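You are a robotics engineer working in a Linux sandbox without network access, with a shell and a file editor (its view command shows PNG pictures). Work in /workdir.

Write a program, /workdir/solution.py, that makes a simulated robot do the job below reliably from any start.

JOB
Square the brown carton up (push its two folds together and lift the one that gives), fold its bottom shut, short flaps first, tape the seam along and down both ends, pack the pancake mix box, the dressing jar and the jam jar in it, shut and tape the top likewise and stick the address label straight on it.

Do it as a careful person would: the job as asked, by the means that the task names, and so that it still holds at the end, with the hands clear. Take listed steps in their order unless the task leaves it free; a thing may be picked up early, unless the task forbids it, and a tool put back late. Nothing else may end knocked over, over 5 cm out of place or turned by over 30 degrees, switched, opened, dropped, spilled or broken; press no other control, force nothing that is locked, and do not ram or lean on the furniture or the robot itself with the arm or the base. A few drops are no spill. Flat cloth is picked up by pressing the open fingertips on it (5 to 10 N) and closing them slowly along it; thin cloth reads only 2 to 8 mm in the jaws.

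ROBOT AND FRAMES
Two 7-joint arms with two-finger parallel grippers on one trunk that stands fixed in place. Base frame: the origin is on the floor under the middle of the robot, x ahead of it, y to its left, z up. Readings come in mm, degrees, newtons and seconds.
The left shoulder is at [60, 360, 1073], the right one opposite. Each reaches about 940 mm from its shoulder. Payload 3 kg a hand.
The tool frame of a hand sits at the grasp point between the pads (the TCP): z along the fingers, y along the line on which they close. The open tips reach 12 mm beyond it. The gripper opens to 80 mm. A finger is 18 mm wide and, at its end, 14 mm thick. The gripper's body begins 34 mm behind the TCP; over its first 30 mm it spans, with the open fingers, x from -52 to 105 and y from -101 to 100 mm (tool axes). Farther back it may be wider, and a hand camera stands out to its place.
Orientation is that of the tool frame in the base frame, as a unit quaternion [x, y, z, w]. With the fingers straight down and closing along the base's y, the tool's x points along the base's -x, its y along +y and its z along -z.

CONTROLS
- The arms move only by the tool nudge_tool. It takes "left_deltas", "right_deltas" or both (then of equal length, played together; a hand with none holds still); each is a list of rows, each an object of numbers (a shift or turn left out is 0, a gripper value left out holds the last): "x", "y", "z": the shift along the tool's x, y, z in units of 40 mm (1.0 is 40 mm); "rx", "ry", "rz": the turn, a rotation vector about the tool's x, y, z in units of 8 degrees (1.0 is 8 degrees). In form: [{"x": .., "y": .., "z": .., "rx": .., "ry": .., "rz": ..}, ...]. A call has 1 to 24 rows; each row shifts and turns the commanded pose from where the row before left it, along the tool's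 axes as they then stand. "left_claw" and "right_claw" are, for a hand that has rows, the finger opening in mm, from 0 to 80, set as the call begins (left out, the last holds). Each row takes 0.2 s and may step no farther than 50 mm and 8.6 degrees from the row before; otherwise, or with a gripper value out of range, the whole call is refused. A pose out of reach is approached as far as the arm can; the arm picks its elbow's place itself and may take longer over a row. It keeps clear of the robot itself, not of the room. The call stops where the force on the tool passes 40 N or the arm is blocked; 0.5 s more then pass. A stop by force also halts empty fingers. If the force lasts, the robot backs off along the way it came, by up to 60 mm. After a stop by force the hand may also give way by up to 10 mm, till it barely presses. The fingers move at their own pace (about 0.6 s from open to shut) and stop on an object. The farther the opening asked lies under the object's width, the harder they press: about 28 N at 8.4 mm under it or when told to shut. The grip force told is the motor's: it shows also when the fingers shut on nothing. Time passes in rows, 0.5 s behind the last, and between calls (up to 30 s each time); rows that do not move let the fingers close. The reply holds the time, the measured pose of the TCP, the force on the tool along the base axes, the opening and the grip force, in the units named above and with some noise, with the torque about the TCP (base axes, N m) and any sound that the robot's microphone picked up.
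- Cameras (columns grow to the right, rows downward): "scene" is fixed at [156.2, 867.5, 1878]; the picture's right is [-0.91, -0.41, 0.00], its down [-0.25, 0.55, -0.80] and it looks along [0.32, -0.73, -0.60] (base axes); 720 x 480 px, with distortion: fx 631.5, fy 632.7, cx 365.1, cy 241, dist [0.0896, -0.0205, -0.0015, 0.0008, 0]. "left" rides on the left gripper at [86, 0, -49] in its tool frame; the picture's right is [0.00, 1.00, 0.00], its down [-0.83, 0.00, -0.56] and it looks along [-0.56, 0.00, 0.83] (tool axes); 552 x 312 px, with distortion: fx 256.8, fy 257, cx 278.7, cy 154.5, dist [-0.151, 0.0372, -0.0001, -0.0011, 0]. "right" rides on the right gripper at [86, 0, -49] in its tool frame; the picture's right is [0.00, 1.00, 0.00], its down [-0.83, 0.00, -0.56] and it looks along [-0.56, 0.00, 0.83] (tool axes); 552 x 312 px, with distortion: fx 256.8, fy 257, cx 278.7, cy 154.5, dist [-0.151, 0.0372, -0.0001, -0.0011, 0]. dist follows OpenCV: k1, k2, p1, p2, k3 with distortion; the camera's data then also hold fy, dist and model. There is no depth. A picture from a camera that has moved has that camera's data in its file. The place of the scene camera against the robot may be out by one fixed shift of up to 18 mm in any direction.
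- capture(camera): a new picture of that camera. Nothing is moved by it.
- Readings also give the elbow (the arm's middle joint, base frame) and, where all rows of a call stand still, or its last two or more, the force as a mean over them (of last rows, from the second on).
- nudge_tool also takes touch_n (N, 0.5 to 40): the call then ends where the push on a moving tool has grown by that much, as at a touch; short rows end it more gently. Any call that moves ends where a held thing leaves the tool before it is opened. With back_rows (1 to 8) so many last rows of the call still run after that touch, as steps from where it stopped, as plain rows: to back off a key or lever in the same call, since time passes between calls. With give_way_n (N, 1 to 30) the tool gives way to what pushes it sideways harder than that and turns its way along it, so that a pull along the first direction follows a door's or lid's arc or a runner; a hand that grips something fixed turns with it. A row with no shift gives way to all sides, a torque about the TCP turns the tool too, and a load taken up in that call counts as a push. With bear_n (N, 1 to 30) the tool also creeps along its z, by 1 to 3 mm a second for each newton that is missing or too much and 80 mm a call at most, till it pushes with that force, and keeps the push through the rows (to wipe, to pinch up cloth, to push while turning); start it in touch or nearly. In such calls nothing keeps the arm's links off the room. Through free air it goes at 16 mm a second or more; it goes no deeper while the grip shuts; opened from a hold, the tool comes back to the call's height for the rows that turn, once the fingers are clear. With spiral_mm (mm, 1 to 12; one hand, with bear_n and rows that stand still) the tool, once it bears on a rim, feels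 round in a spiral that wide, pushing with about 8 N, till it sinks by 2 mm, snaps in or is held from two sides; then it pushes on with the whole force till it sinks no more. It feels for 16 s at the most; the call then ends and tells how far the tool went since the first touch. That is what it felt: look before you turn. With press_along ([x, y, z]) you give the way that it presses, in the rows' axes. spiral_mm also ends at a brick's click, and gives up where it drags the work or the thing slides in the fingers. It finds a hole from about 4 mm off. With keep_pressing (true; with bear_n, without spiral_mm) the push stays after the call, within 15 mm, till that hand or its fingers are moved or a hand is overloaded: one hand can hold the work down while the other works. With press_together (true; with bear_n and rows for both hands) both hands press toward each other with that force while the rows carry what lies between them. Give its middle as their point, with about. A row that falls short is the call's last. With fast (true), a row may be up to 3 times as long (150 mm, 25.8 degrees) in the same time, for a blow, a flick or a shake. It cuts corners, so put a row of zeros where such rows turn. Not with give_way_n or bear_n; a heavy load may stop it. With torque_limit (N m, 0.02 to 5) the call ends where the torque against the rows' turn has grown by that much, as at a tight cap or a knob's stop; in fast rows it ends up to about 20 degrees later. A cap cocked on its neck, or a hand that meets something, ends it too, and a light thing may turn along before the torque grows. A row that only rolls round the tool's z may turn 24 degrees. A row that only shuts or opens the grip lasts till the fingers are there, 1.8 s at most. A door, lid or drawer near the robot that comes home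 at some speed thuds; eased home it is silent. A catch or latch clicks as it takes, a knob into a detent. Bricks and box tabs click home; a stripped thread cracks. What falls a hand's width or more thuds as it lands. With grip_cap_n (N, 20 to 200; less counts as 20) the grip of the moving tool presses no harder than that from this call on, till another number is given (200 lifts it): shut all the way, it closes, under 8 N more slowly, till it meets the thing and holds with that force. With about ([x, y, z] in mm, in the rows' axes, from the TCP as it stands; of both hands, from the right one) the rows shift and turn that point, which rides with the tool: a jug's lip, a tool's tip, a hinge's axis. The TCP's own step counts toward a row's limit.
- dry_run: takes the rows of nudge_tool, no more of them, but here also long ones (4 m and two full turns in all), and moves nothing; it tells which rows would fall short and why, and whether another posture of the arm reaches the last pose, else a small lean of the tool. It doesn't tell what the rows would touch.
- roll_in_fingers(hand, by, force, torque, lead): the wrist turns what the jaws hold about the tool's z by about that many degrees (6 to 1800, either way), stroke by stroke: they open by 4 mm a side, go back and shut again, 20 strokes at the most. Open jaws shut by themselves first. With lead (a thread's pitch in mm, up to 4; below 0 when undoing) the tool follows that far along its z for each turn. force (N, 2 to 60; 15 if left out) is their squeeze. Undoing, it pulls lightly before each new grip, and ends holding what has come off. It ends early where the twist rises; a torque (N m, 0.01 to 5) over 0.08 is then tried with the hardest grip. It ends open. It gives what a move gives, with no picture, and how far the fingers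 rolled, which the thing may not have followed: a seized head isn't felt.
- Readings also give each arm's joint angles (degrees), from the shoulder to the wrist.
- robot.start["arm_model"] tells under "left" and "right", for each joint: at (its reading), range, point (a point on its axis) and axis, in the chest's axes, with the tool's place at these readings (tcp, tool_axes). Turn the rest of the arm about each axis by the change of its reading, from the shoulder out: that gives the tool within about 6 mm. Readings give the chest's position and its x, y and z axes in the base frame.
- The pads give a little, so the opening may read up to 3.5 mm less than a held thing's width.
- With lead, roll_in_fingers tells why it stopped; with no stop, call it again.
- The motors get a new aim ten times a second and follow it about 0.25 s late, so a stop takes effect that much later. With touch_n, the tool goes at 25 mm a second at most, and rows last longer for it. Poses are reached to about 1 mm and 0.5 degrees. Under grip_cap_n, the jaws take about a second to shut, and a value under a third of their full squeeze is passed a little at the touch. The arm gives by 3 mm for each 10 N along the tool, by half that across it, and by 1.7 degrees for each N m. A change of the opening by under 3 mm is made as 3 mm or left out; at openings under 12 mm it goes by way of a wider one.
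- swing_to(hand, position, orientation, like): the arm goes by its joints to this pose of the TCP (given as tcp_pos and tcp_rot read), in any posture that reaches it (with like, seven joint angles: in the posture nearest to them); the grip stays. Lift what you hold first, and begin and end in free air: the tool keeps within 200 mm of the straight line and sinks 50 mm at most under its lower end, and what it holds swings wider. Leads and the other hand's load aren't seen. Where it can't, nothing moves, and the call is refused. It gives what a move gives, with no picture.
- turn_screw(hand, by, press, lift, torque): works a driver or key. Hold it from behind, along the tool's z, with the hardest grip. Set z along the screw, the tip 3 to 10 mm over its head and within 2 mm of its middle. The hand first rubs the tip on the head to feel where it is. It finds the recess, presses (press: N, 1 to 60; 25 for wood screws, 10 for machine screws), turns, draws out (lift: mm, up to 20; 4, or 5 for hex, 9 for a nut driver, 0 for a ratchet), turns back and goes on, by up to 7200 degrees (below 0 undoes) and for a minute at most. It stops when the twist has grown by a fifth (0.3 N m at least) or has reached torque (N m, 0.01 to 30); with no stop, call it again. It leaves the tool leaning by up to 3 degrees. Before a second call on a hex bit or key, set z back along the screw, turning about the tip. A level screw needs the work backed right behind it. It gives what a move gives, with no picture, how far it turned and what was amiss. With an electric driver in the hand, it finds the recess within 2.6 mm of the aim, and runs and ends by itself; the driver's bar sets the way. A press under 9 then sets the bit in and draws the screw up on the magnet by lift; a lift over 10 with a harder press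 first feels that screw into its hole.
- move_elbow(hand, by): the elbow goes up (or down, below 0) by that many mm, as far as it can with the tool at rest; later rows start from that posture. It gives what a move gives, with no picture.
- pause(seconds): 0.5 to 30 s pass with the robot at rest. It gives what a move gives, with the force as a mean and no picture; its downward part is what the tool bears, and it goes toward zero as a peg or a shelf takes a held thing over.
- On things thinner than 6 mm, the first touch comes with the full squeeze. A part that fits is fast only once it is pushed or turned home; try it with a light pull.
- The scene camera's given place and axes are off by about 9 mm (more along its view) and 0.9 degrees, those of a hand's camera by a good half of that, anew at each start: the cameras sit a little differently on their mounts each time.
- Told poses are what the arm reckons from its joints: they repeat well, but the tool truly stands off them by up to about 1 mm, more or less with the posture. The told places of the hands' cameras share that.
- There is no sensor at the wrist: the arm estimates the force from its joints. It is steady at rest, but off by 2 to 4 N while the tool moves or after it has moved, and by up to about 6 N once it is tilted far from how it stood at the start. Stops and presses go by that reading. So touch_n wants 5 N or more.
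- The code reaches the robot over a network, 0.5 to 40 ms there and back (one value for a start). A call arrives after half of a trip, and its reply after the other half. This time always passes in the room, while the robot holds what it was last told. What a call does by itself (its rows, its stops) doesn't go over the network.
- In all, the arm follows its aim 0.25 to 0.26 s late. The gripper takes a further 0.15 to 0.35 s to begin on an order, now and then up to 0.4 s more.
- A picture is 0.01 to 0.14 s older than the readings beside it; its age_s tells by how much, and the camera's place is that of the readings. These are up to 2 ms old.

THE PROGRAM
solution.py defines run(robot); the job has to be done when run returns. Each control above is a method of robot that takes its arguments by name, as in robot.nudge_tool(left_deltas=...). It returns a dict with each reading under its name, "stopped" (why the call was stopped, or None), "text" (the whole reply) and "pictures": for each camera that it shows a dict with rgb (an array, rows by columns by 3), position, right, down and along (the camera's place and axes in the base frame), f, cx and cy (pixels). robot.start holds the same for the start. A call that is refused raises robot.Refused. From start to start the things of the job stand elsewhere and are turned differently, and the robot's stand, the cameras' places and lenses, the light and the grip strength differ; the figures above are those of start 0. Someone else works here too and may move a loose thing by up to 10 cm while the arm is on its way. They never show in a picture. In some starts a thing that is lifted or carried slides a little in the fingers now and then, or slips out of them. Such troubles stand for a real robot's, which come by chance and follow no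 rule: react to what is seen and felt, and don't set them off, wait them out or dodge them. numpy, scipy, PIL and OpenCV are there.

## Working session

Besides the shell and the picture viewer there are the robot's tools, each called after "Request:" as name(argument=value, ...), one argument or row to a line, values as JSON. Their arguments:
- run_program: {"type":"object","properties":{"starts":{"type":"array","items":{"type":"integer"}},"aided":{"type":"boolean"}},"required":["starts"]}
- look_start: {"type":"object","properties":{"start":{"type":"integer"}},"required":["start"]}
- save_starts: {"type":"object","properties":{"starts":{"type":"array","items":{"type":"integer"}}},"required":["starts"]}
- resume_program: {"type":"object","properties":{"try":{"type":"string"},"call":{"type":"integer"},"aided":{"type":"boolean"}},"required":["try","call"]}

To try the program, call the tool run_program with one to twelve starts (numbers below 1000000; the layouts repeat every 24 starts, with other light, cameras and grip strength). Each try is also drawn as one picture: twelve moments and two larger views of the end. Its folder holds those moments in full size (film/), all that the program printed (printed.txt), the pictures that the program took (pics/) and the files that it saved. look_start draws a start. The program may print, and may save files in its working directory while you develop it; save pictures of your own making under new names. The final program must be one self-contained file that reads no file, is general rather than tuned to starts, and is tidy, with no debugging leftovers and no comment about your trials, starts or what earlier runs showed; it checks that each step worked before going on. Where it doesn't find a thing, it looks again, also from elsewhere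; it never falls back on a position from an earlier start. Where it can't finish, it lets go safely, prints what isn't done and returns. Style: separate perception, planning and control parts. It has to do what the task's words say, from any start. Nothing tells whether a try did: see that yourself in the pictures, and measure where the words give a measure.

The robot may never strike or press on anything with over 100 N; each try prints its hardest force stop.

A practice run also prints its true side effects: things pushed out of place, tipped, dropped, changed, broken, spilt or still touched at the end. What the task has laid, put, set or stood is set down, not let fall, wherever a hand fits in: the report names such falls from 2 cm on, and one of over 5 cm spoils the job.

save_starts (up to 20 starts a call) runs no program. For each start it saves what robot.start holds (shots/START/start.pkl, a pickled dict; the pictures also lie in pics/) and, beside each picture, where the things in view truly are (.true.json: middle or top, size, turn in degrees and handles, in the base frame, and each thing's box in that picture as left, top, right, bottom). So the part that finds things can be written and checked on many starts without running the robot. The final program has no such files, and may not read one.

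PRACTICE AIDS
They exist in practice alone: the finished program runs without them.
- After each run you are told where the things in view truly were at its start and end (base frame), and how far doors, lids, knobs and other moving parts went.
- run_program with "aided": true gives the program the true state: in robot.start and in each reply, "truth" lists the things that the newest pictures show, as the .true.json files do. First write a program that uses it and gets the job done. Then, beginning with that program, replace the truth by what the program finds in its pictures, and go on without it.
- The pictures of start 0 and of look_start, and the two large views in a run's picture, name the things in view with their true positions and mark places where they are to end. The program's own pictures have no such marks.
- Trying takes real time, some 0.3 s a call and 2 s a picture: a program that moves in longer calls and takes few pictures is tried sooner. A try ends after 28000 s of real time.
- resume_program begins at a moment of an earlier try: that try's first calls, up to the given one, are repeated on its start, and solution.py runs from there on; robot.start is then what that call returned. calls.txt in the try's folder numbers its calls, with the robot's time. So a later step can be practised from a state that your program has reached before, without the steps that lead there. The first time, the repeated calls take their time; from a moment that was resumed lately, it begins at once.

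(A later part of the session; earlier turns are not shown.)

```bash
cd /workdir; cat src/45_choices.py src/50_body.py
```

```text
# =============================================================================================
# Planning: where to work and how to take things
# =============================================================================================

BEST_SITE = vec(648, -215, 0)          # where both hands reach all of the carton best
FOLD_OFFSET = (-20, -110, 0)           # where the carton is squared up, from there
PARKS = {'left': Pose((400, 230, 1100), DOWN), 'right': Pose((430, -520, 1100), DOWN)}
UPRIGHT_REACH = 790                    # from the shoulder, with the fingers straight down
OUTLINES = {name: np.vstack([solid.surface(30) for solid in SHAPES[name]]) for name in (*GOODS, GUN)}
PACKING_LEANS = {PANCAKE: 15, DRESSING: -14, JAM: -14}
SHIFTING_LEANS = (0, -14, 14, -28, 28)
CARRYING_HEIGHTS = (16, JAR_HEIGHT + 14, 2 * ON_BOTTOM + FLAP + 14)
SLOTS = {PANCAKE: 0, DRESSING: 60, JAM: -60}      # along the carton


def between(first, last, count=8):
    return [first.toward(last, share) for share in np.linspace(0, 1, count + 1)]


def hand_balls(poses, opening=0):
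    balls = np.vstack([HAND_BALLS, finger_balls(opening)])
    return np.vstack([np.column_stack([pose.outer(balls[:, :3]), balls[:, 3]]) for pose in poses])


def ball_room(balls, solids):
    return float(clearance(balls[:, :3], solids, balls[:, 3]))


def hand_room(poses, solids, opening=0):
    return ball_room(hand_balls(poses, opening), solids)


def gap(name, place, solids):
    return float(clearance(place.outer(OUTLINES[name]), solids))


class Planner:
    """Chooses places and grasps that suit the room and the arms."""

    def __init__(self, arms, room):
        self.arms, self.room = arms, room

    def on_table(self, points):
        """How far inside the table's edges the outermost of these points is."""
        inside = vec(TABLE_DEPTH, TABLE_WIDTH) / 2 - np.abs(self.room.places[TABLE].inner(points)[..., :2])
        return float(inside.min())

    def out_from(self, hand, point):
        return level(point - self.arms[hand].shoulder)

    def best(self, paths, *handled, hand='right', opening=0):
        """The path that the arm can follow best."""
        solids, best = self.room.solids(*handled), (0, None)
        for path in paths:
            rating = self.arms[hand].best_rating(path, solids, finger_balls(opening))
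            if rating > best[0]:
                best = rating, path
            if rating >= Routes.GOOD + 4:
                break
        if best[1] is None:
            raise Trouble('the %s hand cannot reach there' % hand)
        return best[1]

    @staticmethod
    def slide(name, start, goal, solids):
        """The places through which a thing slides to a goal without meeting these solids, or None."""
        least = min(10, *(gap(name, place, solids) - 2 for place in (start, goal)))
        middle, across = start.toward(goal, 0.5), np.cross(Z, unit(goal.p - start.p + 1e-6 * X))
        for bend in (0, -20, 20, -40, 40, -70, 70):
            way = between(start, middle.moved(across * bend), 4)[:-1] + between(middle.moved(across * bend), goal, 4)
            if clearance(np.vstack([place.outer(OUTLINES[name]) for place in way]), solids) >= least:
                return way
        return None

    # ---- the places of the carton

    def site(self):
        """Where the carton is to stand: as near the best place as the table allows."""
        table = self.room.places[TABLE]
        corners = block((-LENGTH / 2, LENGTH / 2), (-WIDTH / 2, WIDTH / 2), (0, 0)).corners()
        site = Pose(BEST_SITE).at_height(table.p[2])
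        return site.moved(table.x * max(0, -TABLE_DEPTH / 2 - table.inner(site.outer(corners))[:, 0].min()))

    def fold_goal(self):
        site = self.site()
        goal = site @ Pose(FOLD_OFFSET)
        return goal.moved(self.room.places[TABLE].x * max(0, 10 - self.on_table(goal.outer([(-40, -105, 0), (-40, 105, 0)]))))

    def fold_room(self, floor):
        """How much room the hands have at the folds of the flat carton; below 0 it cannot be squared there."""
        poses = fold_grip(floor, 2, -7, -7)
        fixed = self.obstacles(CARTON, *GOODS)
        return min(hand_room(poses.values(), fixed, 30) - 5,
                   830 - np.linalg.norm(self.out_from('left', poses['left'].p)),
                   self.on_table(floor.outer([(0, -LENGTH / 2, 0), (0, LENGTH / 2, 0)])) - 25,
                   25 - abs(floor.yaw))

    def fold_start(self):
        """Where to slide the flat carton so that both hands get at its folds."""
        now, goal = self.room.carton.floor(), self.fold_goal()
        fixed = self.room.solids(CARTON, TABLE, *GOODS)
        outline = now.inner(np.vstack([solid.surface(60) for solid in self.room.carton.solids()]))
        places = [Pose.upright(goal.at(ahead, aside, 0), yaw) for ahead in range(-30, 91, 15) for aside in range(50, 231, 15)
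                  for yaw in np.clip(now.yaw + vec(0, -10, 10, -20), -15, 15)]
        places.sort(key=lambda place: 2 * (place.p - goal.p) @ goal.y + place.distance_to(now) + 3 * place.angle_to(now))
        least = min(5, clearance(now.outer(outline), fixed) - 1)
        for place in places:
            if self.fold_room(place) >= 12 and all(clearance(pose.outer(outline), fixed) >= least for pose in between(now, place)):
                return place
        raise Trouble('there is no room to square the carton up')

    def working_space(self, flat=None):
        """Balls that fill what the carton and the hands sweep low over the table; flat is where the flat carton is slid."""
        site, now = self.site(), self.room.carton
        standing, upright = Carton(site.raised(ON_FLAPS)), Carton(site.raised(ON_BOTTOM))
        cartons, poses = [now] + [upright.changed(upper=(angle, 0, angle, 0)) for angle in (-100, -135)], []
        if flat is not None:
            goal = self.fold_goal()
            cartons += [Carton.lying(pose, 2) for pose in between(now.floor(), flat, 4)]
            cartons += [Carton.lying(pose, skew) for pose, skew in zip(between(flat, goal, 3), (20, 40, 65, 90))]
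            cartons += [Carton(pose) for pose in standing_up(cartons[-1], site)[::2]]
            poses += fold_approach(flat)['left'] + fold_lift(flat, goal)['left'][::2] + fold_release(goal)
        if flat is not None or now.pose.p[2] > upright.pose.p[2] + 20:
            cartons += [Carton(site.moved(site.x * ahead).raised(ON_BOTTOM), lower=SHUT) for ahead in (-30, 30)]
            for first, last, paths in turning_over(standing if flat is not None else now, site):
                poses += paths['left'][::2] + [squeeze(first, 0, -25)['left'], squeeze(last, 90, -20)['left']]
        poses += [long_spread(upright, angle)['left'] for angle in (-100, -135)]
        poses += [gun_pose(standing.lid(), *stop) @ GUN_HOLD for stop in tape_track()[0][:2]]
        points = np.vstack([solid.surface(40) for carton in cartons for solid in carton.solids()])
        balls = np.vstack([hand_balls(poses, 30), np.column_stack([points, np.full(len(points), 6.0)])])
        return balls[balls[:, 2] - balls[:, 3] < site.p[2] + JAR_HEIGHT + 25]

    # ---- the goods

    def reaches(self, hand, pose, spare=0):
        """Whether a grasp is within the arm's reach, which grows as the hand leans toward its shoulder."""
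        outward = self.out_from(hand, pose.p)
        return np.linalg.norm(outward) + spare < UPRIGHT_REACH + 165 * (pose.z @ unit(outward))

    def grasps(self, hand, name, place, leans, solids, spare=0):
        """The grasps of a good at a place that are within reach and clear of these solids, with so much to spare."""
        inward = bearing(-self.out_from(hand, place.p))
        sides = [place.yaw, place.yaw + 180] if name == PANCAKE else [inward + by for by in range(-180, 180, 30)]
        sides.sort(key=lambda side: abs(wrap(side - inward)))
        for lean, side in itertools.product(leans, sides):
            grasp = good_grasp(name, place, heading(side), lean)
            if self.reaches(hand, grasp, spare) and hand_room([grasp, grasp.raised(40), grasp.raised(90)], solids, 76) > 2 + spare / 2:
                yield grasp

    def obstacles(self, *but):
        return [solid for solid in self.room.solids(*but) if not solid.support]

    def in_way(self, name, place, space, margin=6):
        return ball_room(space, [solid.placed(place) for solid in SHAPES[name]]) < margin

    def at_its_turn(self, name):
        """What will stand round a good when it is to be packed."""
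        carton = self.room.carton if self.room.carton.lower == SHUT else Carton(self.site().raised(ON_BOTTOM), lower=SHUT)
        if carton.upper[LEFT] > -30:
            carton = carton.changed(upper=(-68, 0, -68, 0))
        return self.obstacles(CARTON, *GOODS[:GOODS.index(name) + 1]) + carton.solids()

    def packable(self, name, place, spare=0):
        """Whether the right hand will be able to take a good at this place as it has to for packing."""
        return any(self.grasps('right', name, place, [PACKING_LEANS[name]], self.at_its_turn(name), spare))

    def takeable(self, name, place, spare=0):
        """Whether a hand will be able to take a good at this place in some way."""
        solids = self.at_its_turn(name)
        return any(any(self.grasps(hand, name, place, SHIFTING_LEANS, solids, spare)) for hand in HANDS)

    def spare_places(self, name):
        """Free places on the table for a good, the nearest first.  The right side is needed till the carton is upright."""
        table, now = self.room.places[TABLE], self.room.places[name]
        others = self.obstacles(name)
        spots = np.array([table.at(x, y, 0) for x in np.arange(-TABLE_DEPTH / 2, TABLE_DEPTH / 2, 15)
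                          for y in np.arange(-TABLE_WIDTH / 4, TABLE_WIDTH / 2, 15)])
        spots = spots[(clearance(spots[:, None] + 8 * Z, others) > 45) & ((spots[:, 1] > BEST_SITE[1]) | (self.room.carton.lower == SHUT))]
        places = [Pose.upright(spot, now.yaw + by) for spot in spots for by in ((0, -30, 30, -60, 60, 90) if name == PANCAKE else (0,))]
        places.sort(key=lambda place: place.distance_to(now) + abs(wrap(place.yaw - now.yaw)))
        return (place for place in places if self.on_table(place.outer(OUTLINES[name])) > 10 and gap(name, place, others) > 24)

    def shifting(self, name, *wishes):
        """The hand and path that take a good to the nearest place that meets the first wish that can be met.

        The path begins above the good, goes down to it and ends with the good set down."""
        now, solids = self.room.places[name], self.obstacles(name)
        grasps = [(hand, grasp) for lean in SHIFTING_LEANS for hand in ('right', 'left')
                  for grasp in self.grasps(hand, name, now, [lean], solids)]
        for wish in wishes if grasps else ():
            tried = []
            for place in self.spare_places(name):
                if len(tried) > 30 or any(place.distance_to(old) + place.angle_to(old) < 25 for old in tried) or not wish(place):
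                    continue
                tried.append(place)
                ways = (self.slide(name, now.raised(height), place.raised(height), solids) for height in CARRYING_HEIGHTS)
                way = next(filter(None, ways), None)
                for hand, grasp in grasps if way else ():
                    path = [grasp.raised(90)] + riding(grasp, [now] + way + [place])
                    if (self.reaches(hand, path[-1]) and hand_room(path[1:] + [path[-1].raised(45)], solids, 66) > 2
                            and self.arms[hand].best_rating(path, self.room.solids(name), finger_balls(70)) > 4):
                        return hand, path
        raise Trouble('the %s cannot be set aside' % name)

    def clearing(self, name, space):
        """The shift that takes a good out of the working space, if possible to where it can be packed from."""
        def aside(place):
            return not self.in_way(name, place, space, 16)

        return self.shifting(name, lambda place: aside(place) and self.packable(name, place, 8),
                             lambda place: aside(place) and self.takeable(name, place, 8), aside)

    def fetching(self, name, space):
        """The shift that takes a good to where it can be packed from."""
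        now = self.room.places[name]
        return self.shifting(name, lambda place: place.distance_to(now) > 20 and not self.in_way(name, place, space)
                             and self.packable(name, place, 14))

    def freeing(self, name, blocked, space):
        """The shift that takes a good away from another one, which the hands do not get at."""
        near = [solid.placed(self.room.places[blocked]) for solid in SHAPES[blocked]]
        least = gap(name, self.room.places[name], near) + 45
        return self.shifting(name, lambda place: gap(name, place, near) > least and not self.in_way(name, place, space))

    def packing(self, name):
        """The path that puts a good in the open carton.

        The pancake box goes in the middle, where the hand's body just fits lengthwise; it passes the flaps askew."""
        box = self.room.carton.pose
        slot = box @ Pose((SLOTS[name], 0, 2 * CARD - ON_BOTTOM))
        sides = [box.y, -box.y] if name == PANCAKE else [-box.x * np.sign(SLOTS[name])]
        rim = box.at(0, 0, LONG_HINGE)[2]
        clear = rim + FLAP + 12 + (PANCAKE_SIZE[2] if name == PANCAKE else JAR_HEIGHT)

        def paths():
            lean, others = PACKING_LEANS[name], self.obstacles(name)
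            for grasp in self.grasps('right', name, self.room.places[name], [lean], others):
                for side, askew in itertools.product(sides, (35, -35) if name == PANCAKE else (0,)):
                    put, entry = (good_grasp(name, slot, turn(Z, by) @ side, lean) for by in (0, askew))
                    lowering = [entry.at_height(rim + 25), put.at_height(rim + 5), put]
                    for crossing in crossings(grasp.at_height(clear), entry.at_height(clear)):
                        yield [grasp.raised(90), grasp] + crossing + lowering
        return 'right', self.best(paths(), name, CARTON, opening=70)

    # ---- the tape gun

    def grip_room(self, gun):
        """How much room the hand has at the gun's handle; below 0 it cannot take the gun there."""
        grip = gun @ GUN_HOLD
        fixed = self.obstacles(GUN)
        return min(hand_room([grip, grip.raised(60)], fixed, 50) - 2, UPRIGHT_REACH + 15 - np.linalg.norm(self.out_from('right', grip.p)))

    def gun_slide(self, goal):
        return self.slide(GUN, self.room.places[GUN], goal, self.room.solids(GUN, TABLE))

    def gun_fetching(self):
        """The gun's slide to the nearest place where its handle can be taken."""
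        now, others = self.room.places[GUN], self.room.solids(GUN, TABLE)
        hub = Pose(GUN_HUB * (1, 1, 0))
        places = [(now @ hub).moved(vec(ahead, aside, 0)) @ Pose.upright((0, 0, 0), yaw) @ hub.inverse()
                  for ahead in range(-220, 1, 12) for aside in range(-36, 220, 12) for yaw in (0, -10, 10, -20, 20, 30)]
        places.sort(key=lambda place: place.distance_to(now) + 3 * place.angle_to(now))
        for room in (14, 8, 3):
            for place in places:
                if (np.linalg.norm(self.out_from('right', place.outer(GUN_GRIP))) < UPRIGHT_REACH + 15 - room
                        and self.grip_room(place) >= room and gap(GUN, place, others) >= room):
                    way = self.gun_slide(place)
                    if way and any(self.gun_presses(way)):
                        return way
        raise Trouble('there is no room to take the tape gun')

    def gun_presses(self, way):
        """The hand's paths for a slide of the gun that leave it room: above it, touching it, then pressed on it all the way."""
        far = max((way[0], way[-1]), key=lambda place: np.linalg.norm(self.out_from('right', place.outer(GUN_HUB))))
        fixed = self.obstacles(GUN)
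        for aside, camera in itertools.product((0, -20, 20, -40, 40), (-1, 1)):
            path = riding(hub_press(far, self.arms['right'].shoulder, camera, aside, 7), [far] + way)[1:]
            if hand_room(path, fixed, 44) > 2:
                yield [path[0].raised(70), path[0].raised(11)] + path + [path[-1].raised(50)]

    def gun_dragging(self, way):
        return 'right', self.best(self.gun_presses(way), GUN, opening=44)

# =============================================================================================
# Control: moving the arms
# =============================================================================================

class Body:
    """The robot's readings and its plain moves."""

    def __init__(self, robot):
        self.robot = robot
        self.reading = dict(robot.start)
        self.aim = {hand: self.pose(hand) for hand in HANDS}
        self.sounds = []

    def note(self, reply):
        self.reading.update(reply)
        self.sounds += [word for word in ('rip', 'snap', 'thud') for line in reply['text'].split('\n')
                        if line.startswith('heard') for _ in range(line.count(word))]
        return reply

    def pose(self, hand):
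        *axis, w = self.reading[hand + '_tcp_rot']
        size = np.linalg.norm(axis) + 1e-12
        return Pose(self.reading[hand + '_tcp_pos'], from_rotvec(np.array(axis) / size * 2 * math.atan2(size, w)))

    def force(self, hand):
        return np.array(self.reading[hand + '_contact_force'], float)

    def joints(self, hand):
        return np.array([self.reading[hand + '_joint angles']], float)

    def opening(self, hand):
        return self.reading[hand + '_width']

    @staticmethod
    def rows(start, path):
        rows = []
        for before, after in zip([start] + path, path):
            change = before.inverse() @ after
            values = np.concatenate([change.p / 40, np.degrees(to_rotvec(change.R)) / 8])
            rows.append(dict(zip(('x', 'y', 'z', 'rx', 'ry', 'rz'), values.tolist())))
        return rows

    def move(self, paths, step=45, swivel=8, claws=None, slack=15, **options):
        """Takes the hands through equally long lists of poses.  Returns whether a touch ended the move."""
        hands = list(paths)
        filled = dict(zip(hands, subdivide([[self.aim[hand]] + list(paths[hand]) for hand in hands], step, swivel)))
        openings = {hand + '_claw': float(width) for hand, width in (claws or {}).items()}
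        for first in range(0, len(filled[hands[0]]), 24):
            parts = {hand: filled[hand][first:first + 24] for hand in hands}
            deltas = {hand + '_deltas': self.rows(self.aim[hand], parts[hand]) for hand in hands}
            reply = self.note(self.robot.nudge_tool(**deltas, **openings, **options))
            short = [hand for hand in hands if self.pose(hand).distance_to(parts[hand][-1]) > slack
                     or self.pose(hand).angle_to(parts[hand][-1]) > 8]
            for hand in hands:
                self.aim[hand] = self.pose(hand) if reply['stopped'] or hand in short else parts[hand][-1]
            if reply['stopped'] and 'touch_n' in options:
                return True
            if reply['stopped'] or short:
                raise Trouble(reply['stopped'] or 'the %s hand fell short' % short[0])
        return False

    def go(self, hand, *path, claw=None, **options):
        return self.move({hand: path}, claws=None if claw is None else {hand: claw}, **options)

    def grip(self, hand, width):
        self.note(self.robot.nudge_tool(**{hand + '_deltas': [{}], hand + '_claw': float(width)}))
        return self.opening(hand)

    def picture(self, hand):
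        return self.note(self.robot.capture(camera=hand))['pictures'][hand]

    def rest(self, seconds=0.5):
        self.note(self.robot.pause(seconds=seconds))

    def swing(self, hand, pose, posture):
        spin = to_rotvec(pose.R)
        angle = np.linalg.norm(spin) + 1e-12
        quaternion = (spin / angle * math.sin(angle / 2)).tolist() + [math.cos(angle / 2)]
        reply = self.note(self.robot.swing_to(hand=hand, position=pose.p.tolist(), orientation=quaternion,
                                              like=posture.tolist()))
        self.aim[hand] = self.pose(hand)
        if reply['stopped']:
            raise Trouble(reply['stopped'])

    def falls_short(self, hand, path):
        """Whether the robot itself expects this hand to fall short somewhere on a path."""
        rows = self.rows(self.aim[hand], list(path)[:24])
        try:
            return 'fall short' in self.robot.dry_run(**{hand + '_deltas': rows})['text']
        except self.robot.Refused:
            return False


class Mover:
    """Brings a hand through free air to where a path begins, in a posture that can follow the path."""

    def __init__(self, body, room):
        self.body, self.room = body, room
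        chest = Pose(body.reading['chest position'], np.array(body.reading['chest axes'], float).T)
        self.arms = {hand: Arm(body.reading['arm_model'][hand], chest) for hand in HANDS}
        self.loads = {hand: NO_LOAD for hand in HANDS}

    def other_arm(self, hand):
        return self.arms[OTHER[hand]].balls(self.body.joints(OTHER[hand]), self.loads[OTHER[hand]])

    def reach(self, hand, path, handled=(), claw=None, step=45, beside=None, later=()):
        """Goes to path[0], if need be by way of the parking place.

        The rest of the path may touch the things in handled.  It has to pass the other arm, or the balls beside.
        The poses in later come after it, once the other arm has moved."""
        if claw is not None and abs(claw - self.body.opening(hand)) > 3:
            self.body.grip(hand, claw)
        solids, beside = self.room.solids(*handled), beside or self.other_arm(hand)

        def rate(q):
            rating = self.arms[hand].rate(q, path, solids, self.carried(hand), beside)
            return np.minimum(rating, self.arms[hand].rate(q, [*path, *later], solids, self.carried(hand))) if later else rating
        if not self.travel(hand, path[0], rate, step):
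            possible = rate(self.arms[hand].postures(path[0])).max(initial=0) > 0
            if not (possible and self.park(hand, step) and self.travel(hand, path[0], rate, step)):
                raise Trouble('the %s hand finds no way there' % hand)

    def park(self, hand, step=45):
        """Takes a hand out of the way, with its arm in a plain posture."""
        def rate(q):
            return 40 - np.abs(q[:, [2, 4]]).max(axis=1) / 2
        return self.travel(hand, PARKS[hand], lambda q: np.maximum(rate(q), 1), step)

    def carried(self, hand):
        return np.vstack([self.loads[hand], finger_balls(self.body.opening(hand))])

    def travel(self, hand, goal, rate, step):
        """Takes the best route to a pose.  Returns whether there was one."""
        body = self.body
        routes = Routes(self.arms[hand], body.joints(hand), body.aim[hand], self.room.solids(), self.carried(hand), self.other_arm(hand))
        for before, posture, after in routes.toward(goal, rate):
            if posture is None and body.falls_short(hand, after):
                continue
            if posture is not None:
                body.go(hand, *before, step=step)
                try:
                    body.swing(hand, after[0], posture)
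                except body.robot.Refused:
                    continue
            body.go(hand, *after, step=step)
            return True
        return False

    def reach_both(self, paths, handled, claws):
        """Brings both hands to where their paths begin, in postures that leave room for each other."""
        paths = {hand: paths[hand][:1] + filled for hand, filled in zip(paths, subdivide(list(paths.values()), *STRIDE))}
        left, right = self.arms['left'], self.arms['right']
        postures = left.postures(paths['left'][0])
        ratings = left.rate(postures, paths['left'], self.room.solids(*handled))
        if ratings.max(initial=0) <= 0:
            raise Trouble('the left hand cannot reach there')
        likely = postures[[np.argmax(ratings - np.abs(postures - self.body.joints('left')).max(axis=1) / 20)]]
        self.reach('right', paths['right'], handled, claws['right'], beside=left.sweep(likely, paths['left']))
        self.reach('left', paths['left'], handled, claws['left'], beside=right.sweep(self.body.joints('right'), paths['right']))
```

```bash
cd /workdir; cat src/60_job.py
```

```text
# =============================================================================================
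# Control: the job
# =============================================================================================

def expect(condition, complaint):
    if not condition:
        raise Trouble(complaint)


def possible(plan):
    try:
        plan()
    except Trouble:
        return False
    return True


class Job:
    """The steps of the job.  Each looks first, acts, and checks what came of it."""

    def __init__(self, robot, eyes=None):
        self.body = Body(robot)
        self.room = Room()
        self.mover = Mover(self.body, self.room)
        self.planner = Planner(self.mover.arms, self.room)
        self.eyes = eyes or Eyes(self.room)
        self.gun_home = None
        self.packed = []
        self.holding = False

    # ---- looking

    def picture(self, hand='right'):
        """A picture, with the balls of the robot that may hide things in it."""
        picture, (middles, radii) = self.body.picture(hand), self.mover.other_arm(hand)
        fingers = finger_balls(self.body.opening(hand))
        hiding = np.vstack([np.column_stack([middles[0], radii]), np.column_stack([self.body.pose(hand).outer(fingers[:, :3]), fingers[:, 3]])])
        return dict(picture, hand=hand, hiding=hiding, tool=(self.body.pose(hand).p, self.body.pose(hand).R), opening=self.body.opening(hand))

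    def views(self, target, distance, slant=20):
        """Pictures of a target from one place after another."""
        self.park('left')
        azimuth = bearing(self.planner.out_from('right', target))
        for aside, slanting, farther in ((0, 0, 0), (-40, 10, 0), (35, 10, 0), (0, 15, 130)):
            try:
                self.mover.reach('right', [viewpoint(target, azimuth + aside, slant + slanting, distance + farther)], claw=80)
            except Trouble:
                continue
            yield self.picture()

    def find(self, name):
        for view in self.views(self.room.places[name].p + 50 * Z, 290, 28):
            if self.eyes.locate(name, view):
                return self.room.places[name]
        raise Trouble('the %s is not to be seen' % name)

    def inspect(self, expected=None):
        """Looks at the carton, which should be as expected."""
        self.room.carton = expected or self.room.carton
        carton = self.room.carton
        top = max(solid.corners()[:, 2].max() for solid in carton.solids())
        middle = np.mean([carton.wall(k).p for k in range(4)], axis=0)
        for view in self.views(vec(*middle[:2], top - 30), 330):
            if self.eyes.inspect(view):
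                return self.room.carton
        raise Trouble('the carton is not to be seen')

    def park(self, hand):
        if self.body.aim[hand].distance_to(PARKS[hand]) > 60 and not (hand == 'left' and self.holding):
            expect(self.mover.park(hand), 'the %s hand finds no way back' % hand)

    def approach(self, name, plan, claw):
        """Takes a hand to the start of the path that plan makes for a thing, till the thing is seen to be still there.

        Returns the hand, its path, and how the thing lies off from where the path was made for."""
        self.find(name)
        for _ in range(4):
            (hand, path), before = plan(), self.room.places[name]
            self.park(OTHER[hand])
            self.mover.reach(hand, path, (name, CARTON), claw)
            if not self.eyes.locate(name, self.picture(hand)):
                self.find(name)
            elif self.room.places[name].distance_to(before) < 12 and self.room.places[name].angle_to(before) < 10:
                return hand, path, self.room.places[name] @ before.inverse()
        raise Trouble('the %s does not stay where it was seen' % name)

    def survey(self):
        views = []
        for target, azimuth in (((720, -540, 740), -25), ((760, -280, 740), 5), ((700, -20, 740), 40)):
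            self.mover.reach('right', [viewpoint(vec(*target), azimuth, 35, 480)])
            views.append(self.picture())
        expect(self.eyes.survey(views), 'not all things are to be seen')
        self.park('left')
        middle = self.room.carton.floor().at(0, -WIDTH / 2, 0)
        for azimuth, slant, distance in ((170, 8, 340), (85, 24, 400), (0, 0, 280), (-80, 24, 340)):
            if possible(lambda: self.mover.reach('right', [viewpoint(middle, azimuth, slant, distance)])):
                views.append(self.picture())
        self.eyes.calibrate(views)

    # ---- the goods

    def carry(self, name, plan):
        """Takes a good and sets it down at the end of the path that plan makes."""
        body = self.body
        hand, path, change = self.approach(name, plan, 76)
        grasp, width = change @ path[1], PANCAKE_SIZE[1] if name == PANCAKE else 2 * JAR_RADIUS
        body.go(hand, grasp.raised(25), step=20)
        expect(not body.go(hand, grasp, step=5, touch_n=10), 'the fingers met something beside the %s' % name)
        expect(abs(body.grip(hand, width - 12) - width) < 5, 'the %s is not in the fingers' % name)
        hold = self.room.places.pop(name).inverse() @ grasp
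        body.go(hand, grasp.raised(12), step=5)
        body.go(hand, *path[2:-1], step=25, swivel=6)
        expect(abs(body.opening(hand) - width) < 5, 'the %s has slipped out of the fingers' % name)
        body.go(hand, path[-1].at_height(min(path[-2].p[2], path[-1].p[2] + 30)), step=20)
        body.go(hand, path[-1].raised(-1), step=2, touch_n=10)
        self.room.places[name] = (body.pose(hand) @ hold.inverse()).at_height((path[-1] @ hold.inverse()).p[2])
        body.grip(hand, width + 14)
        body.go(hand, body.aim[hand].at_height(max(pose.p[2] for pose in path)), step=25)

    def shift(self, wanted, plan, space):
        """Shifts one of the wanted goods as plan says, or else one that is in the hands' way."""
        planner, places = self.planner, self.room.places
        others = sorted(set(GOODS) - set(self.packed) - {wanted[0]}, key=lambda name: places[name].distance_to(places[wanted[0]]))
        choices = [(name, functools.partial(plan, name)) for name in wanted]
        choices += [(name, functools.partial(planner.freeing, name, wanted[0], space)) for name in others]
        for name, choice in choices:
            if possible(choice):
                return self.carry(name, choice)
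        raise Trouble('the %s cannot be shifted' % wanted[0])

    def clear(self, space):
        """Sets aside the goods that stand in the working space."""
        planner, places = self.planner, self.room.places
        for _ in range(8):
            wanted = [name for name in GOODS if name not in self.packed and planner.in_way(name, places[name], space)]
            if not wanted:
                return
            self.shift(sorted(wanted, key=lambda name: -places[name].p[1]), lambda name: planner.clearing(name, space), space)
        raise Trouble('the goods do not get out of the way')

    def pack(self):
        planner = self.planner
        for name in GOODS:
            if name not in self.packed:
                self.inspect()
                for _ in range(4):
                    if not possible(lambda: planner.packing(name)):
                        self.shift([name], lambda name: planner.fetching(name, NO_LOAD), NO_LOAD)
                self.carry(name, lambda: planner.packing(name))
                self.packed.append(name)

    # ---- the carton

    def make_room(self):
        body, planner = self.body, self.planner
        for _ in range(4):
            floor = self.inspect().floor()
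            goal = floor if planner.fold_room(floor) >= 4 else planner.fold_start()
            self.clear(planner.working_space(goal))
            if goal is floor:
                return
            path = riding(flat_press(floor, 3), [floor, floor.toward(goal, 1.05)])
            self.mover.reach('right', [path[0].raised(60)] + path, (CARTON,), 80)
            body.go('right', path[0].raised(8), step=15)
            body.go('right', path[0], step=2)
            body.go('right', path[1], step=5, swivel=1)
            body.go('right', path[1].raised(60))
            self.room.carton = Carton.lying(goal, 2)
        raise Trouble('the flat carton does not slide')

    def square_up(self):
        body, start, goal = self.body, self.room.carton.floor(), self.planner.fold_goal()
        approach, lift = fold_approach(start), fold_lift(start, goal)
        after = {'left': fold_release(goal), 'right': fold_arc(goal, 90, 133)}
        for hand in ('right', 'left'):
            self.mover.reach(hand, approach[hand] + lift[hand] + after[hand], (CARTON,), 30)
        body.move({hand: path[1:2] for hand, path in approach.items()}, step=20)
        body.move({hand: path[2:] for hand, path in approach.items()}, step=4)
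        body.move({hand: path[:1] for hand, path in lift.items()}, step=2)
        expect(all(body.force(hand) @ start.y * SIDES[hand] > 5 for hand in HANDS), 'the fingers have missed the folds')
        body.move(lift, step=5, swivel=2)
        expect(body.force('right')[2] > 5, 'the fold has not come up')
        body.go('left', *after['left'][:2], step=3)
        body.go('left', *after['left'][2:])
        body.go('right', *after['right'], step=4)
        back = fold_arc(goal, 130, 89)
        body.go('right', *back, step=5)
        body.go('right', back[-1].moved(30 * Z - 8 * goal.y))
        expect(abs(self.inspect(Carton.lying(goal, 90)).skew - 90) < 10, 'the carton is not square')

    def stand_up(self):
        body, carton = self.body, self.room.carton
        poses = standing_up(carton, self.planner.site())
        paths = ([pinch.moved(carton.pose.z * 45)] + riding(pinch, [carton.pose] + poses)
                 for pinch in (flap_pinch(carton, aside, camera) for aside in (20, 40, 60) for camera in (1, -1)))
        path = self.planner.best(paths, CARTON, hand='left')
        self.park('right')
        self.mover.reach('left', path, (CARTON,), 30)
        body.go('left', path[1], step=8)
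        expect(1 < body.grip('left', 0) < 7, 'the flap is not in the fingers')
        body.go('left', *path[2:-1], step=15, swivel=4)
        body.go('left', path[-1], step=2)
        expect(body.opening('left') > 1, 'the carton has slipped out of the fingers')
        body.grip('left', 30)
        body.go('left', path[-1].raised(60))
        self.inspect(Carton(poses[-1].raised(1.5)))

    def press_along(self, hand, above, path, step=5):
        """Comes down on the first pose of a path and follows it."""
        self.body.go(hand, *above, step=10)
        self.body.go(hand, path[0], step=2)
        self.body.go(hand, *path[1:], step=step)

    def ride_flap(self, above, path):
        self.mover.reach('right', above + path, (CARTON,), 0)
        self.press_along('right', above, path)

    def fold_shut(self):
        body, mover = self.body, self.mover
        for wall in (FAR, NEAR):
            above, fold, leaving = short_folding(self.room.carton, wall)
            self.ride_flap(above, fold)
            body.go('right', *leaving, step=8)
            carton = self.inspect(self.room.carton.with_flap(wall, 55))
            expect(carton.upper[wall] > 35, 'a short flap has not folded')
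        hold, first = short_hold(carton), carton.upper[LEFT]
        mover.reach('right', [hold.raised(90), hold], (CARTON,), 80)
        body.go('right', hold.raised(55))
        body.go('right', hold, step=5)
        self.room.carton = carton.with_flap(FAR, 90).with_flap(NEAR, 90)
        fold = long_folding(carton, 'left', first, 45)
        above = [fold[0].raised(20).moved(carton.pose.y * 60), fold[0].raised(20), fold[0].raised(9)]
        mover.reach('left', above + fold, (CARTON,), 0,
                    later=long_folding(carton, 'left', 50, 90) + [seam_press(carton), side_press(carton)])
        self.press_along('left', above[1:], fold)
        body.go('right', hold.backed(25), step=5)
        body.go('right', hold.backed(150))
        body.go('left', *long_folding(carton, 'left', 50, 90), step=5)
        self.room.carton = self.room.carton.with_flap(LEFT, 90)
        fold = long_folding(carton, 'right', carton.upper[RIGHT], 90)
        self.ride_flap([fold[0].raised(40), fold[0].raised(9)], fold)
        body.go('left', seam_press(carton), claw=30, step=3, swivel=4)
        body.go('right', fold[-1].raised(12), step=4)
        body.go('right', fold[-1].backed(110))
        self.holding = True
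        expect(min(self.inspect(carton.changed(upper=SHUT)).upper) > 80, 'the flaps are not shut')

    def turn_over(self):
        body, carton, site = self.body, self.inspect(), self.planner.site()
        self.clear(self.planner.working_space())
        turns, apart = turning_over(carton, site), squeeze(carton.pose, 0, -25)
        self.mover.reach_both({hand: [apart[hand].raised(110), apart[hand]] + turns[0][2][hand] + turns[1][2][hand] for hand in HANDS},
                              (CARTON,), {'left': 0, 'right': 60})
        body.move(by_hand([apart]), step=25)
        for first, last, paths in turns:
            body.move(by_hand([squeeze(first, 0, -15), squeeze(first, 0, -4)]), step=10, swivel=6)
            body.move(by_hand([squeeze(first, 0, 4)]), step=2)
            expect((body.force('left') - body.force('right')) @ first.y > 6, 'the fingers have missed the walls')
            body.move(paths, step=7, swivel=3)
            body.move(by_hand([squeeze(last, 90, -15)]), step=3)
            if first is carton.pose:
                body.move(by_hand([squeeze(last, turned, -15) for turned in span(90, 0, 15)]), step=10, swivel=6)
        body.move(by_hand([squeeze(last.raised(25), 90, -25), squeeze(last.raised(190), 90, -60)]))
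        self.inspect(Carton(site.raised(ON_BOTTOM), lower=SHUT))

    def push_flaps(self, above, pairs):
        """Both hands come down beside two opposite flaps and push them at once, so that the carton stays put."""
        paths = by_hand(pairs)
        self.mover.reach_both({hand: [path[0].raised(above)] + path for hand, path in paths.items()}, (CARTON,),
                              dict.fromkeys(HANDS, 50))
        self.body.move(paths, step=8)
        self.body.move({hand: [path[-1].raised(above)] for hand, path in paths.items()})

    def open_out(self):
        planner, carton = self.planner, self.room.carton
        space = planner.working_space()
        for name in GOODS * 2:
            place, fetch = self.room.places[name], functools.partial(planner.fetching, space=space)
            if not planner.takeable(name, place, 6) or not planner.packable(name, place, 4) and possible(lambda: fetch(name)):
                self.shift([name], fetch, space)
        self.clear(space)
        self.push_flaps(50, [long_spread(carton, angle) for angle in np.r_[span(14, -135, 10), -135, -135, span(-120, -30, 15)]])
        carton = self.inspect(carton.with_flap(LEFT, -68).with_flap(RIGHT, -68))
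        expect(max(carton.upper[LEFT], carton.upper[RIGHT]) < -55, 'the long flaps are not open wide')

    def gather(self):
        carton = self.inspect()
        first = min(carton.upper[LEFT], carton.upper[RIGHT]) - 12
        pairs = [long_gather(carton, angle) for angle in np.r_[span(first, 18, 10), span(8, -22, 10)]]
        beside = {hand: pose.moved(carton.pose.y * SIDES[hand] * 22) for hand, pose in pairs[0].items()}
        self.push_flaps(70, [beside] + pairs)
        carton = self.inspect(carton.with_flap(LEFT, -6).with_flap(RIGHT, -6))
        expect(min(carton.upper[LEFT], carton.upper[RIGHT]) > -15, 'the long flaps have not come up')

    # ---- taping

    def slide_gun(self, plan):
        body = self.body
        _, path, change = self.approach(GUN, lambda: self.planner.gun_dragging(plan()), 44)
        start = self.room.places[GUN]
        self.press_along('right', [change @ path[1]], [change @ path[2]] + path[3:-1], step=4)
        self.room.places[GUN] = path[-2] @ (change @ path[2]).inverse() @ start
        body.go('right', path[-1], step=15)
        return self.find(GUN)

    def take_gun(self):
        body, planner = self.body, self.planner
        gun = self.gun_home = self.find(GUN)
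        for _ in range(4):
            if planner.grip_room(gun) >= 0:
                break
            gun = self.slide_gun(planner.gun_fetching)
        expect(planner.grip_room(gun) >= 0, 'the tape gun does not come within reach')
        self.approach(GUN, lambda: ('right', [(self.room.places[GUN] @ GUN_HOLD).raised(by) for by in (90, 0, 110)]), 50)
        self.gun_stage = self.room.places[GUN]
        grip = self.gun_stage @ GUN_HOLD
        body.go('right', grip.raised(40), step=20)
        expect(not body.go('right', grip, step=5, touch_n=10), 'the fingers met something beside the handle')
        expect(abs(body.grip('right', 0) - 22) < 4, 'the handle is not in the fingers')
        del self.room.places[GUN]
        self.mover.loads['right'] = load_balls(GUN, GUN_HOLD)
        body.go('right', grip.raised(15), step=5)
        body.go('right', grip.raised(100), step=20)

    def return_gun(self):
        body, grip = self.body, self.gun_stage @ GUN_HOLD
        self.mover.reach('right', [grip.raised(110), grip], step=25)
        body.go('right', grip.raised(10), step=15)
        body.go('right', grip.raised(-1), step=2)
        body.grip('right', 50)
        self.mover.loads['right'] = NO_LOAD
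        self.room.places[GUN] = self.gun_stage
        body.go('right', grip.raised(90), step=20)
        gun = self.find(GUN)
        for _ in range(4):
            if gun.distance_to(self.gun_home) < 20 and gun.angle_to(self.gun_home) < 12:
                return
            gun = self.slide_gun(lambda: self.planner.gun_slide(self.gun_home) or between(self.room.places[GUN], self.gun_home))
        raise Trouble('the tape gun does not go back to its place')

    def tape(self):
        body, mover = self.body, self.mover
        carton = self.room.carton
        self.take_gun()
        lid = carton.lid()
        far, top, near = ([gun_pose(lid, *stop) @ GUN_HOLD for stop in track] for track in tape_track())
        cut = [gun_pose(lid, *stop) @ GUN_HOLD for stop in cutting_track()]
        start = far[0].moved(lid.x * 15)
        mover.reach('right', [start.raised(100), start] + far + top[:5], (CARTON,), step=25, later=top[5:] + near + cut)
        body.sounds.clear()
        self.press_along('right', [start, far[0].moved(lid.x * 8)], far, step=3)
        body.go('right', *top[:5], step=4)
        aside = side_press(carton)
        body.go('left', body.aim['left'].raised(15), step=5)
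        body.go('left', body.aim['left'].moved(lid.y * 40 + Z * 30), aside.raised(35), claw=40)
        self.press_along('left', [aside.raised(14)], [aside] * 2)
        body.go('right', *top[5:], step=5, swivel=2)
        body.go('right', *near, step=3, swivel=3)
        stuck = body.sounds.count('rip')
        body.go('right', *cut, step=6, swivel=3)
        for ahead in range(8, 22, 2):
            if 'snap' not in body.sounds:
                body.go('right', cut[-1].moved(lid.x * ahead), step=2)
        body.go('right', cut[-1].moved(-lid.x * 25), step=5)
        body.go('right', cut[-1].moved(-lid.x * 25 - lid.y * 170).at_height(1080), step=20)
        body.go('left', aside.moved(lid.y * 30 + Z * 60))
        self.holding = False
        self.park('left')
        note('rips', stuck, body.sounds)
        expect('snap' in body.sounds, 'the tape is not cut')
        self.return_gun()

    # ---- labelling

    def label_path(self):
        """The peeling path, with the camera on a side that also suits the laying."""
        feeder, lid = self.room.places[FEEDER], self.room.carton.lid()
        arm, solids = self.mover.arms['right'], self.room.solids(FEEDER, CARTON)
        camera = max((-1, 1), key=lambda camera: min(arm.best_rating(path, solids, finger_balls(0))
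                                                     for path in (label_peeling(feeder, camera), label_laying(lid, camera))))
        return 'right', label_peeling(feeder, camera)

    def label(self):
        body = self.body
        lid = self.inspect().lid()
        _, peel, change = self.approach(FEEDER, self.label_path, 50)
        path = label_laying(lid, np.sign(peel[0].x @ self.room.places[FEEDER].y))
        body.go('right', change @ peel[1], step=5)
        body.grip('right', 0)
        body.go('right', *(change @ pose for pose in peel[2:]), step=5)
        self.mover.loads['right'] = LABEL_BALLS
        self.mover.reach('right', path, (CARTON, *GOODS), step=15)
        self.mover.loads['right'] = NO_LOAD
        body.go('right', *path[1:], step=4)
        body.go('right', path[-1].raised(4), claw=12)
        body.rest(1)
        body.go('right', path[-1].raised(4).backed(40), step=3)
        body.go('right', path[-1].raised(70).backed(40))
        self.press_label(lid)

    def press_label(self, lid):
        stops = span(48, -48, 16)
        self.mover.reach('right', [label_dab(lid, stops[0], -50), label_dab(lid, stops[-1], 0)], (CARTON,), 24)
        for along in stops:
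            self.press_along('right', [label_dab(lid, along, -8)], [label_dab(lid, along, depth) for depth in (5, 5, -8)])
        self.body.go('right', label_dab(lid, stops[-1], -80))
        self.inspect()
```

```bash
cd /workdir; cat dev/harness.py dev/see.py; cat tmp/t.py; cat tmp/mk2.sh tmp/sub.py tmp/vw.py
```

```text
import time, json, pickle, traceback
np.set_printoptions(precision=1, suppress=True, linewidth=200)
TRUE_NAMES = {GUN: 'red tape gun'}
class Oracle:
    def __init__(s, job, save=True):
        s.job, s.room, s.T, s.seen, s.n, s.save = job, job.room, {}, set(), 0, save
        b = job.body; note = b.note
        def noted(rep):
            if rep.get('pictures'):
                for t in rep.get('truth', []): s.T[t['name']] = t; s.seen.add(t['name'])
            elif not getattr(s, 'hold', 0): s.seen = set()
            for l in rep['text'].split('\n'):
                if l.startswith('heard'): print('   ', l)
            return note(rep)
        b.note = noted; noted(b.robot.start)
    def scene(s): s.job.body.picture('scene')
    def keep(s, kind, name, views, prior):
        if not s.save: return
        s.n += 1
        vs = [{**{k: v for k, v in view.items() if k != 'rgb'}, 'png': cv2.imencode('.png', view['rgb'])[1]} for view in views]
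        pack = lambda P: (P.p, P.R)
        st = lambda places, c: dict(places={k: pack(v) for k, v in places.items()}, carton=c and dict(pose=pack(c.pose), upper=c.upper, lower=c.lower, skew=c.skew))
        pickle.dump(dict(kind=kind, name=name, views=vs, prior=st(*prior), after=st(s.room.places, s.room.carton), truth={n: s.T[n] for n in (s.seen if name or kind == 'inspect' else s.T)}, tool=pack(s.job.body.pose('right')), opening=s.job.body.opening('right'), clock=s.job.body.reading['clock']), open('look%03d.pkl' % s.n, 'wb'))
    def place(s, name):
        t = s.T[TRUE_NAMES.get(name, name)]; old = s.room.places.get(name)
        yaw = t['yaw'] + (90 if name in (FEEDER, LEAFLET) else 0)
        if name in (DRESSING, JAM): yaw = 0
        if name == PANCAKE and old: yaw = old.yaw + wrap(yaw - old.yaw, 180)
        return Pose.upright((*t['centre'][:2], 740), yaw)
    def locate(s, name, view):
        prior = dict(s.room.places), s.room.carton
        if TRUE_NAMES.get(name, name) not in s.seen: s.scene()
        ok = TRUE_NAMES.get(name, name) in s.seen
        if ok: s.room.places[name] = s.place(name); print('  see', name, s.room.places[name].p[:2], round(s.room.places[name].yaw), s.T[TRUE_NAMES.get(name, name)]['tilt'] or '')
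        else: print('  miss', name)
        s.keep('locate', name, [view], prior); return ok
    def survey(s, views):
        prior = dict(s.room.places), s.room.carton
        s.scene(); s.fill(); return True
    def fill(s):
        s.room.places[LEAFLET] = Pose((971, -120, 740))
        for name in (*GOODS, GUN, FEEDER, LEAFLET):
            if TRUE_NAMES.get(name, name) in s.T: s.room.places[name] = s.place(name)
        s.room.places[TABLE] = s.room.places[LEAFLET] @ Pose((-179, -195.5, 0))
        t = s.T.get('brown carton') or s.T['brown carton inside']; yaw = t['yaw'] + 90
        p = vec(*t['centre'][:2], 740) if 'centre' in t else vec(*t['top'][:2], 740) + heading(yaw) * 45
        s.room.carton = Carton.lying(Pose.upright(p, yaw), 2)
    def calibrate(s, views):
        prior = dict(s.room.places), s.room.carton; s.fill(); s.keep('calibrate', None, views, prior)
        print('  survey', *['%s %s %.0f' % (n[:4], P.p[:2], P.yaw) for n, P in s.room.places.items()])
    def inspect(s, view):
        prior = dict(s.room.places), s.room.carton
        c = s.room.carton
        flaps = lambda: [s.T[n] for n in s.seen if n.endswith('flap')]
        if len(flaps()) < 6 or 'brown carton' not in s.seen: s.scene()
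        walls = [s.T[n] for n in s.seen if n.endswith('wall')]
        if abs(c.pose.z[2]) < 0.5:
            t = s.T.get('brown carton')
            if 'brown carton' in s.seen: floor = Pose.upright((*t['centre'][:2], 740), t['yaw'] + 90)
            elif 'brown carton inside' not in s.seen: floor = c.floor()
            else:
                t = s.T['brown carton inside']; floor = Pose.upright(vec(*t['top'][:2], 740) + heading(t['yaw'] + 90) * 45, t['yaw'] + 90)
            w = walls[0]; c = Carton.lying(floor, 180 - w['now'] if 'back' in w['name'] else w['now'])
        else:
            F = flaps(); yaw = np.mean([wrap(bearing(t['axis']) - c.pose.yaw, 90) for t in F if 'back' in t['name'] or 'front' in t['name']] or [0])
            c = c.changed(pose=Pose.upright(c.pose.p, c.pose.yaw + yaw)); keys = [(k, e) for k in range(4) for e in (1, -1)]
            for _ in range(3):
                H = np.array([c.flap(k, end=e).p for k, e in keys]); idx = [np.linalg.norm(H - t['pivot'], axis=1).argmin() for t in F]
                d = np.mean([t['pivot'] - H[i] for t, i in zip(F, idx)], axis=0); c = c.changed(pose=c.pose.moved(level(d)))
            for t, i in zip(F, idx):
                if keys[i][1] > 0: c = c.with_flap(keys[i][0], t['now'])
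            if abs(d[2]) > 3: print('  height off', d[2])
            if walls: w = walls[0]; print('  skew', w['name'][13:], w['now']) if abs(w['now'] - 90) > 1.5 else 0
        s.room.carton = c
        print('  t%.0f carton' % s.job.body.reading['clock'], c.pose.p, 'yaw %.1f' % (c.pose.yaw if abs(c.pose.z[2]) > .5 else c.floor().yaw), np.array(c.upper), c.skew)
        s.keep('inspect', None, [view], prior); return True
def dev_job(robot, resume=False, save=True):
    job = Job(robot, 1); job.eyes = Oracle(job, save); b = job.body
    if resume:
        b.rest(); b.aim = {h: b.pose(h) for h in HANDS}
    return job
def restore(job, d):
    job.room.places.update({n: Pose(*P) for n, P in d['places'].items()}); c = d['carton']
    job.room.carton = Carton(Pose(*c['pose']), c['upper'], c['lower'], c['skew'])
def st(job, tag=''):
    b = job.body; print(tag, 't%.0f' % b.reading['clock'], *[f"{h[0].upper()} {b.pose(h).p} F{b.force(h)} w{b.opening(h)}" for h in HANDS])
def flaps(job, tag, cam='scene', only='top'):
    e = job.eyes; job.body.picture(cam); st(job, tag); t = e.T['brown carton']
    print('     ', t['centre'], t['yaw'], t['tilt'], ' '.join(''.join(w[0] for w in n.split()[2:]) + '=%.0f' % t['now'] for n, t in sorted(e.T.items()) if 'now' in t and n in e.seen and only in n))
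note = print
def lab(job, tag):
    b = job.body; b.picture('scene'); b.picture('right'); t = job.eyes.T['address label']
    print(tag, b.pose('right').p, b.force('right'), b.opening('right'), t['centre'], t['yaw'], t['tilt'], t['size'], t['foot_top_z'])
def steps(job, names):
    for name in names.split():
        print('==', name, round(job.body.reading['clock']))
        try: getattr(job, name)()
        except Exception as e:
            print('FAIL', repr(e)[:200], [(f.name, f.lineno) for f in traceback.extract_tb(e.__traceback__)[1:]]); st(job)
            print(job.body.joints('left'), job.body.joints('right')); job.body.picture('scene'); return
ALL = 'survey make_room square_up stand_up fold_shut tape turn_over open_out pack gather fold_shut tape label'
"""offline perception tests on saved looks"""
import sys, glob, pickle, time
exec(compile(''.join(open(f).read() for f in sorted(glob.glob('/workdir/src/*.py'))), '/workdir/tmp/all.py', 'exec'))
open('/workdir/tmp/all.py', 'w').write(''.join(open(f).read() for f in sorted(glob.glob('/workdir/src/*.py'))))
np.set_printoptions(precision=1, suppress=True, linewidth=200)
def look(f):
    d = pickle.load(open(f, 'rb'))
    for v in d['views']:
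        v['rgb'] = cv2.imdecode(v['png'], 1); v.setdefault('hand', 'right')
        if 'hiding' not in v:
            T = Pose(*d['tool']); b = finger_balls(d['opening']); v['hiding'] = np.column_stack([T.outer(b[:, :3]), b[:, 3]])
    return d
def state(s):
    r = Room(); r.places.update({n: Pose(*P) for n, P in s['places'].items()}); c = s['carton']
    r.carton = c and Carton(Pose(*c['pose']), c['upper'], c['lower'], c['skew']); return r
class Spy(Eyes):
    log = []; ims = []
    def report(s, name, thing, views, shown, agreeing):
        s.log.append('%s %d/%d' % (name[:4], agreeing.sum(), np.sum(shown))); s.last = name, thing, views, shown, agreeing
    def draw(s, Z=2, only=None):
        name, thing, views, shown, agreeing = s.last; out = []
        o = thing if isinstance(thing, Outline) else s.outline(name, thing)
        for k, v in enumerate(views):
            im = cv2.resize(np.clip(v.rgb * 135 * (0.6 + 0.4 * v.clear[..., None]), 0, 255).astype(np.uint8)[:, :, ::-1], None, fx=Z, fy=Z, interpolation=cv2.INTER_CUBIC)
            for p, a in zip(v.project(o.points[shown[k]]), agreeing[k][shown[k]]):
                cv2.circle(im, tuple(np.round(((p + .5) * Z - .5) * 16).astype(int)), 16, (0, 255, 0) if a else (255, 0, 0), -1, cv2.LINE_AA, 4)
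            out.append(im)
        return out
def mont(ims, cols, f='/workdir/tmp/m.png'):
    ims = ims + [ims[0] * 0] * (-len(ims) % cols); cv2.imwrite(f, np.vstack([np.hstack(ims[i:i + cols]) for i in range(0, len(ims), cols)]))
def err(a, b, name=''):
    if isinstance(a, Carton):
        e = a.pose.p[:2] - b.pose.p[:2]; y = math.degrees(to_rotvec(a.pose.R @ b.pose.R.T)[2])
        return '(%.1f %.1f %.1f)' % (*e, y) + (' flaps %s skew %.1f' % (np.array(a.upper) - b.upper, a.skew) if a.skew > 10 else '')
    return '(%.1f %.1f %.1f)' % (*(a.p - b.p)[:2], 0 if 'jar' in name else wrap(a.yaw - b.yaw, 180 if name == PANCAKE else 360))
def true_state(d):
    r = state(d['after']); T = d['truth']
    for n in (*GOODS, GUN, FEEDER, LEAFLET):
        t = T.get({GUN: 'red tape gun'}.get(n, n))
        if t: r.places[n] = Pose.upright((*t['centre'][:2], 740), t['yaw'] + 90 * (n in (FEEDER, LEAFLET)))
    r.places[TABLE] = r.places[LEAFLET] @ Pose((-179, -195.5, 0)); return r
def calibrated(run, verbose=True):
    d = next(d for d in map(look, sorted(glob.glob(run + '/look*.pkl'))[:3]) if d['kind'] == 'calibrate'); true = true_state(d); e = Spy(Room()); e.log = []
    t = time.time(); ok = e.survey(d['views'][:3]); t1 = time.time()
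    show = lambda: print('  ', *['%s%s' % (n[:4], err(P, true.places[n], n)) for n, P in e.room.places.items()], e.room.carton and err(e.room.carton, true.carton))
    if verbose: print(run[-11:], ok, *e.log); show()
    if ok: e.calibrate(d['views'])
    if verbose: show(); m = e.mounts['right']; print('   mount', m.p, np.round(np.degrees(to_rotvec(m.R)), 2).tolist(), e.log[-1], 'cpu %.1f %.1f' % (t1 - t, time.time() - t1))
    return e
exec(open('/workdir/dev/see.py').read())
E={L:calibrated('/workdir/runs/065_start%d'%L) for L in (10,21,19)}
def replay(e,files,ims=None):
    for f in files:
        d=look(f)
        if d['kind'] not in('locate','inspect'): continue
        e.room=state(d['prior']); tr=state(d['after']); t=time.time(); e.log=[]
        for r in (e.room,tr): r.places[TABLE]=r.places[LEAFLET]@Pose((-179,-195.5,0))
        if d['kind']=='locate':
            ok=e.locate(d['name'],d['views'][0]); out=err(e.room.places[d['name']],tr.places[d['name']],d['name'])
        else: ok=e.inspect(d['views'][0]); out=err(e.room.carton,tr.carton)
        print(f[14:17],f[-7:-4],d['views'][0]['hand'][0],'' if ok else 'MISS',*e.log,out,'%.1fs'%(time.time()-t))
        if ims is not None and d['kind']=='inspect': ims+=e.draw(1.5)
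ims=[]
replay(E[10],sorted(glob.glob('/workdir/runs/065_start10/look*.pkl')))
replay(E[19],sorted(glob.glob('/workdir/runs/06[567]_start19/look*.pkl')),ims)
mont(ims[-6:],2)
#!/bin/bash
cd /workdir; cat src/*.py dev/harness.py > solution.py; cat >> solution.py; python3 -m py_compile solution.py
import os; os.chdir('/workdir')
def sub(f,a,b,n=1):
    s=open(f).read(); assert a in s,(f,a); open(f,'w').write(s.replace(a,b,n))
"""vw.py cols scale file[:i] ... -> tmp/m.png"""
import pickle,glob,cv2,sys,numpy as np
cols,scale=int(sys.argv[1]),float(sys.argv[2]); ims=[]
for a in sys.argv[3:]:
    f,*i=a.split(':')
    vs=pickle.load(open(f,'rb'))['views']
    ims+=[cv2.resize(cv2.imdecode(v['png'],1)[:,:,::-1],None,fx=scale,fy=scale,interpolation=cv2.INTER_AREA) for v in ([vs[int(i[0])]] if i else vs)]
ims+=[ims[0]*0]*(-len(ims)%cols)
cv2.imwrite('/workdir/tmp/m.png',np.vstack([np.hstack(ims[i:i+cols]) for i in range(0,len(ims),cols)]))
```

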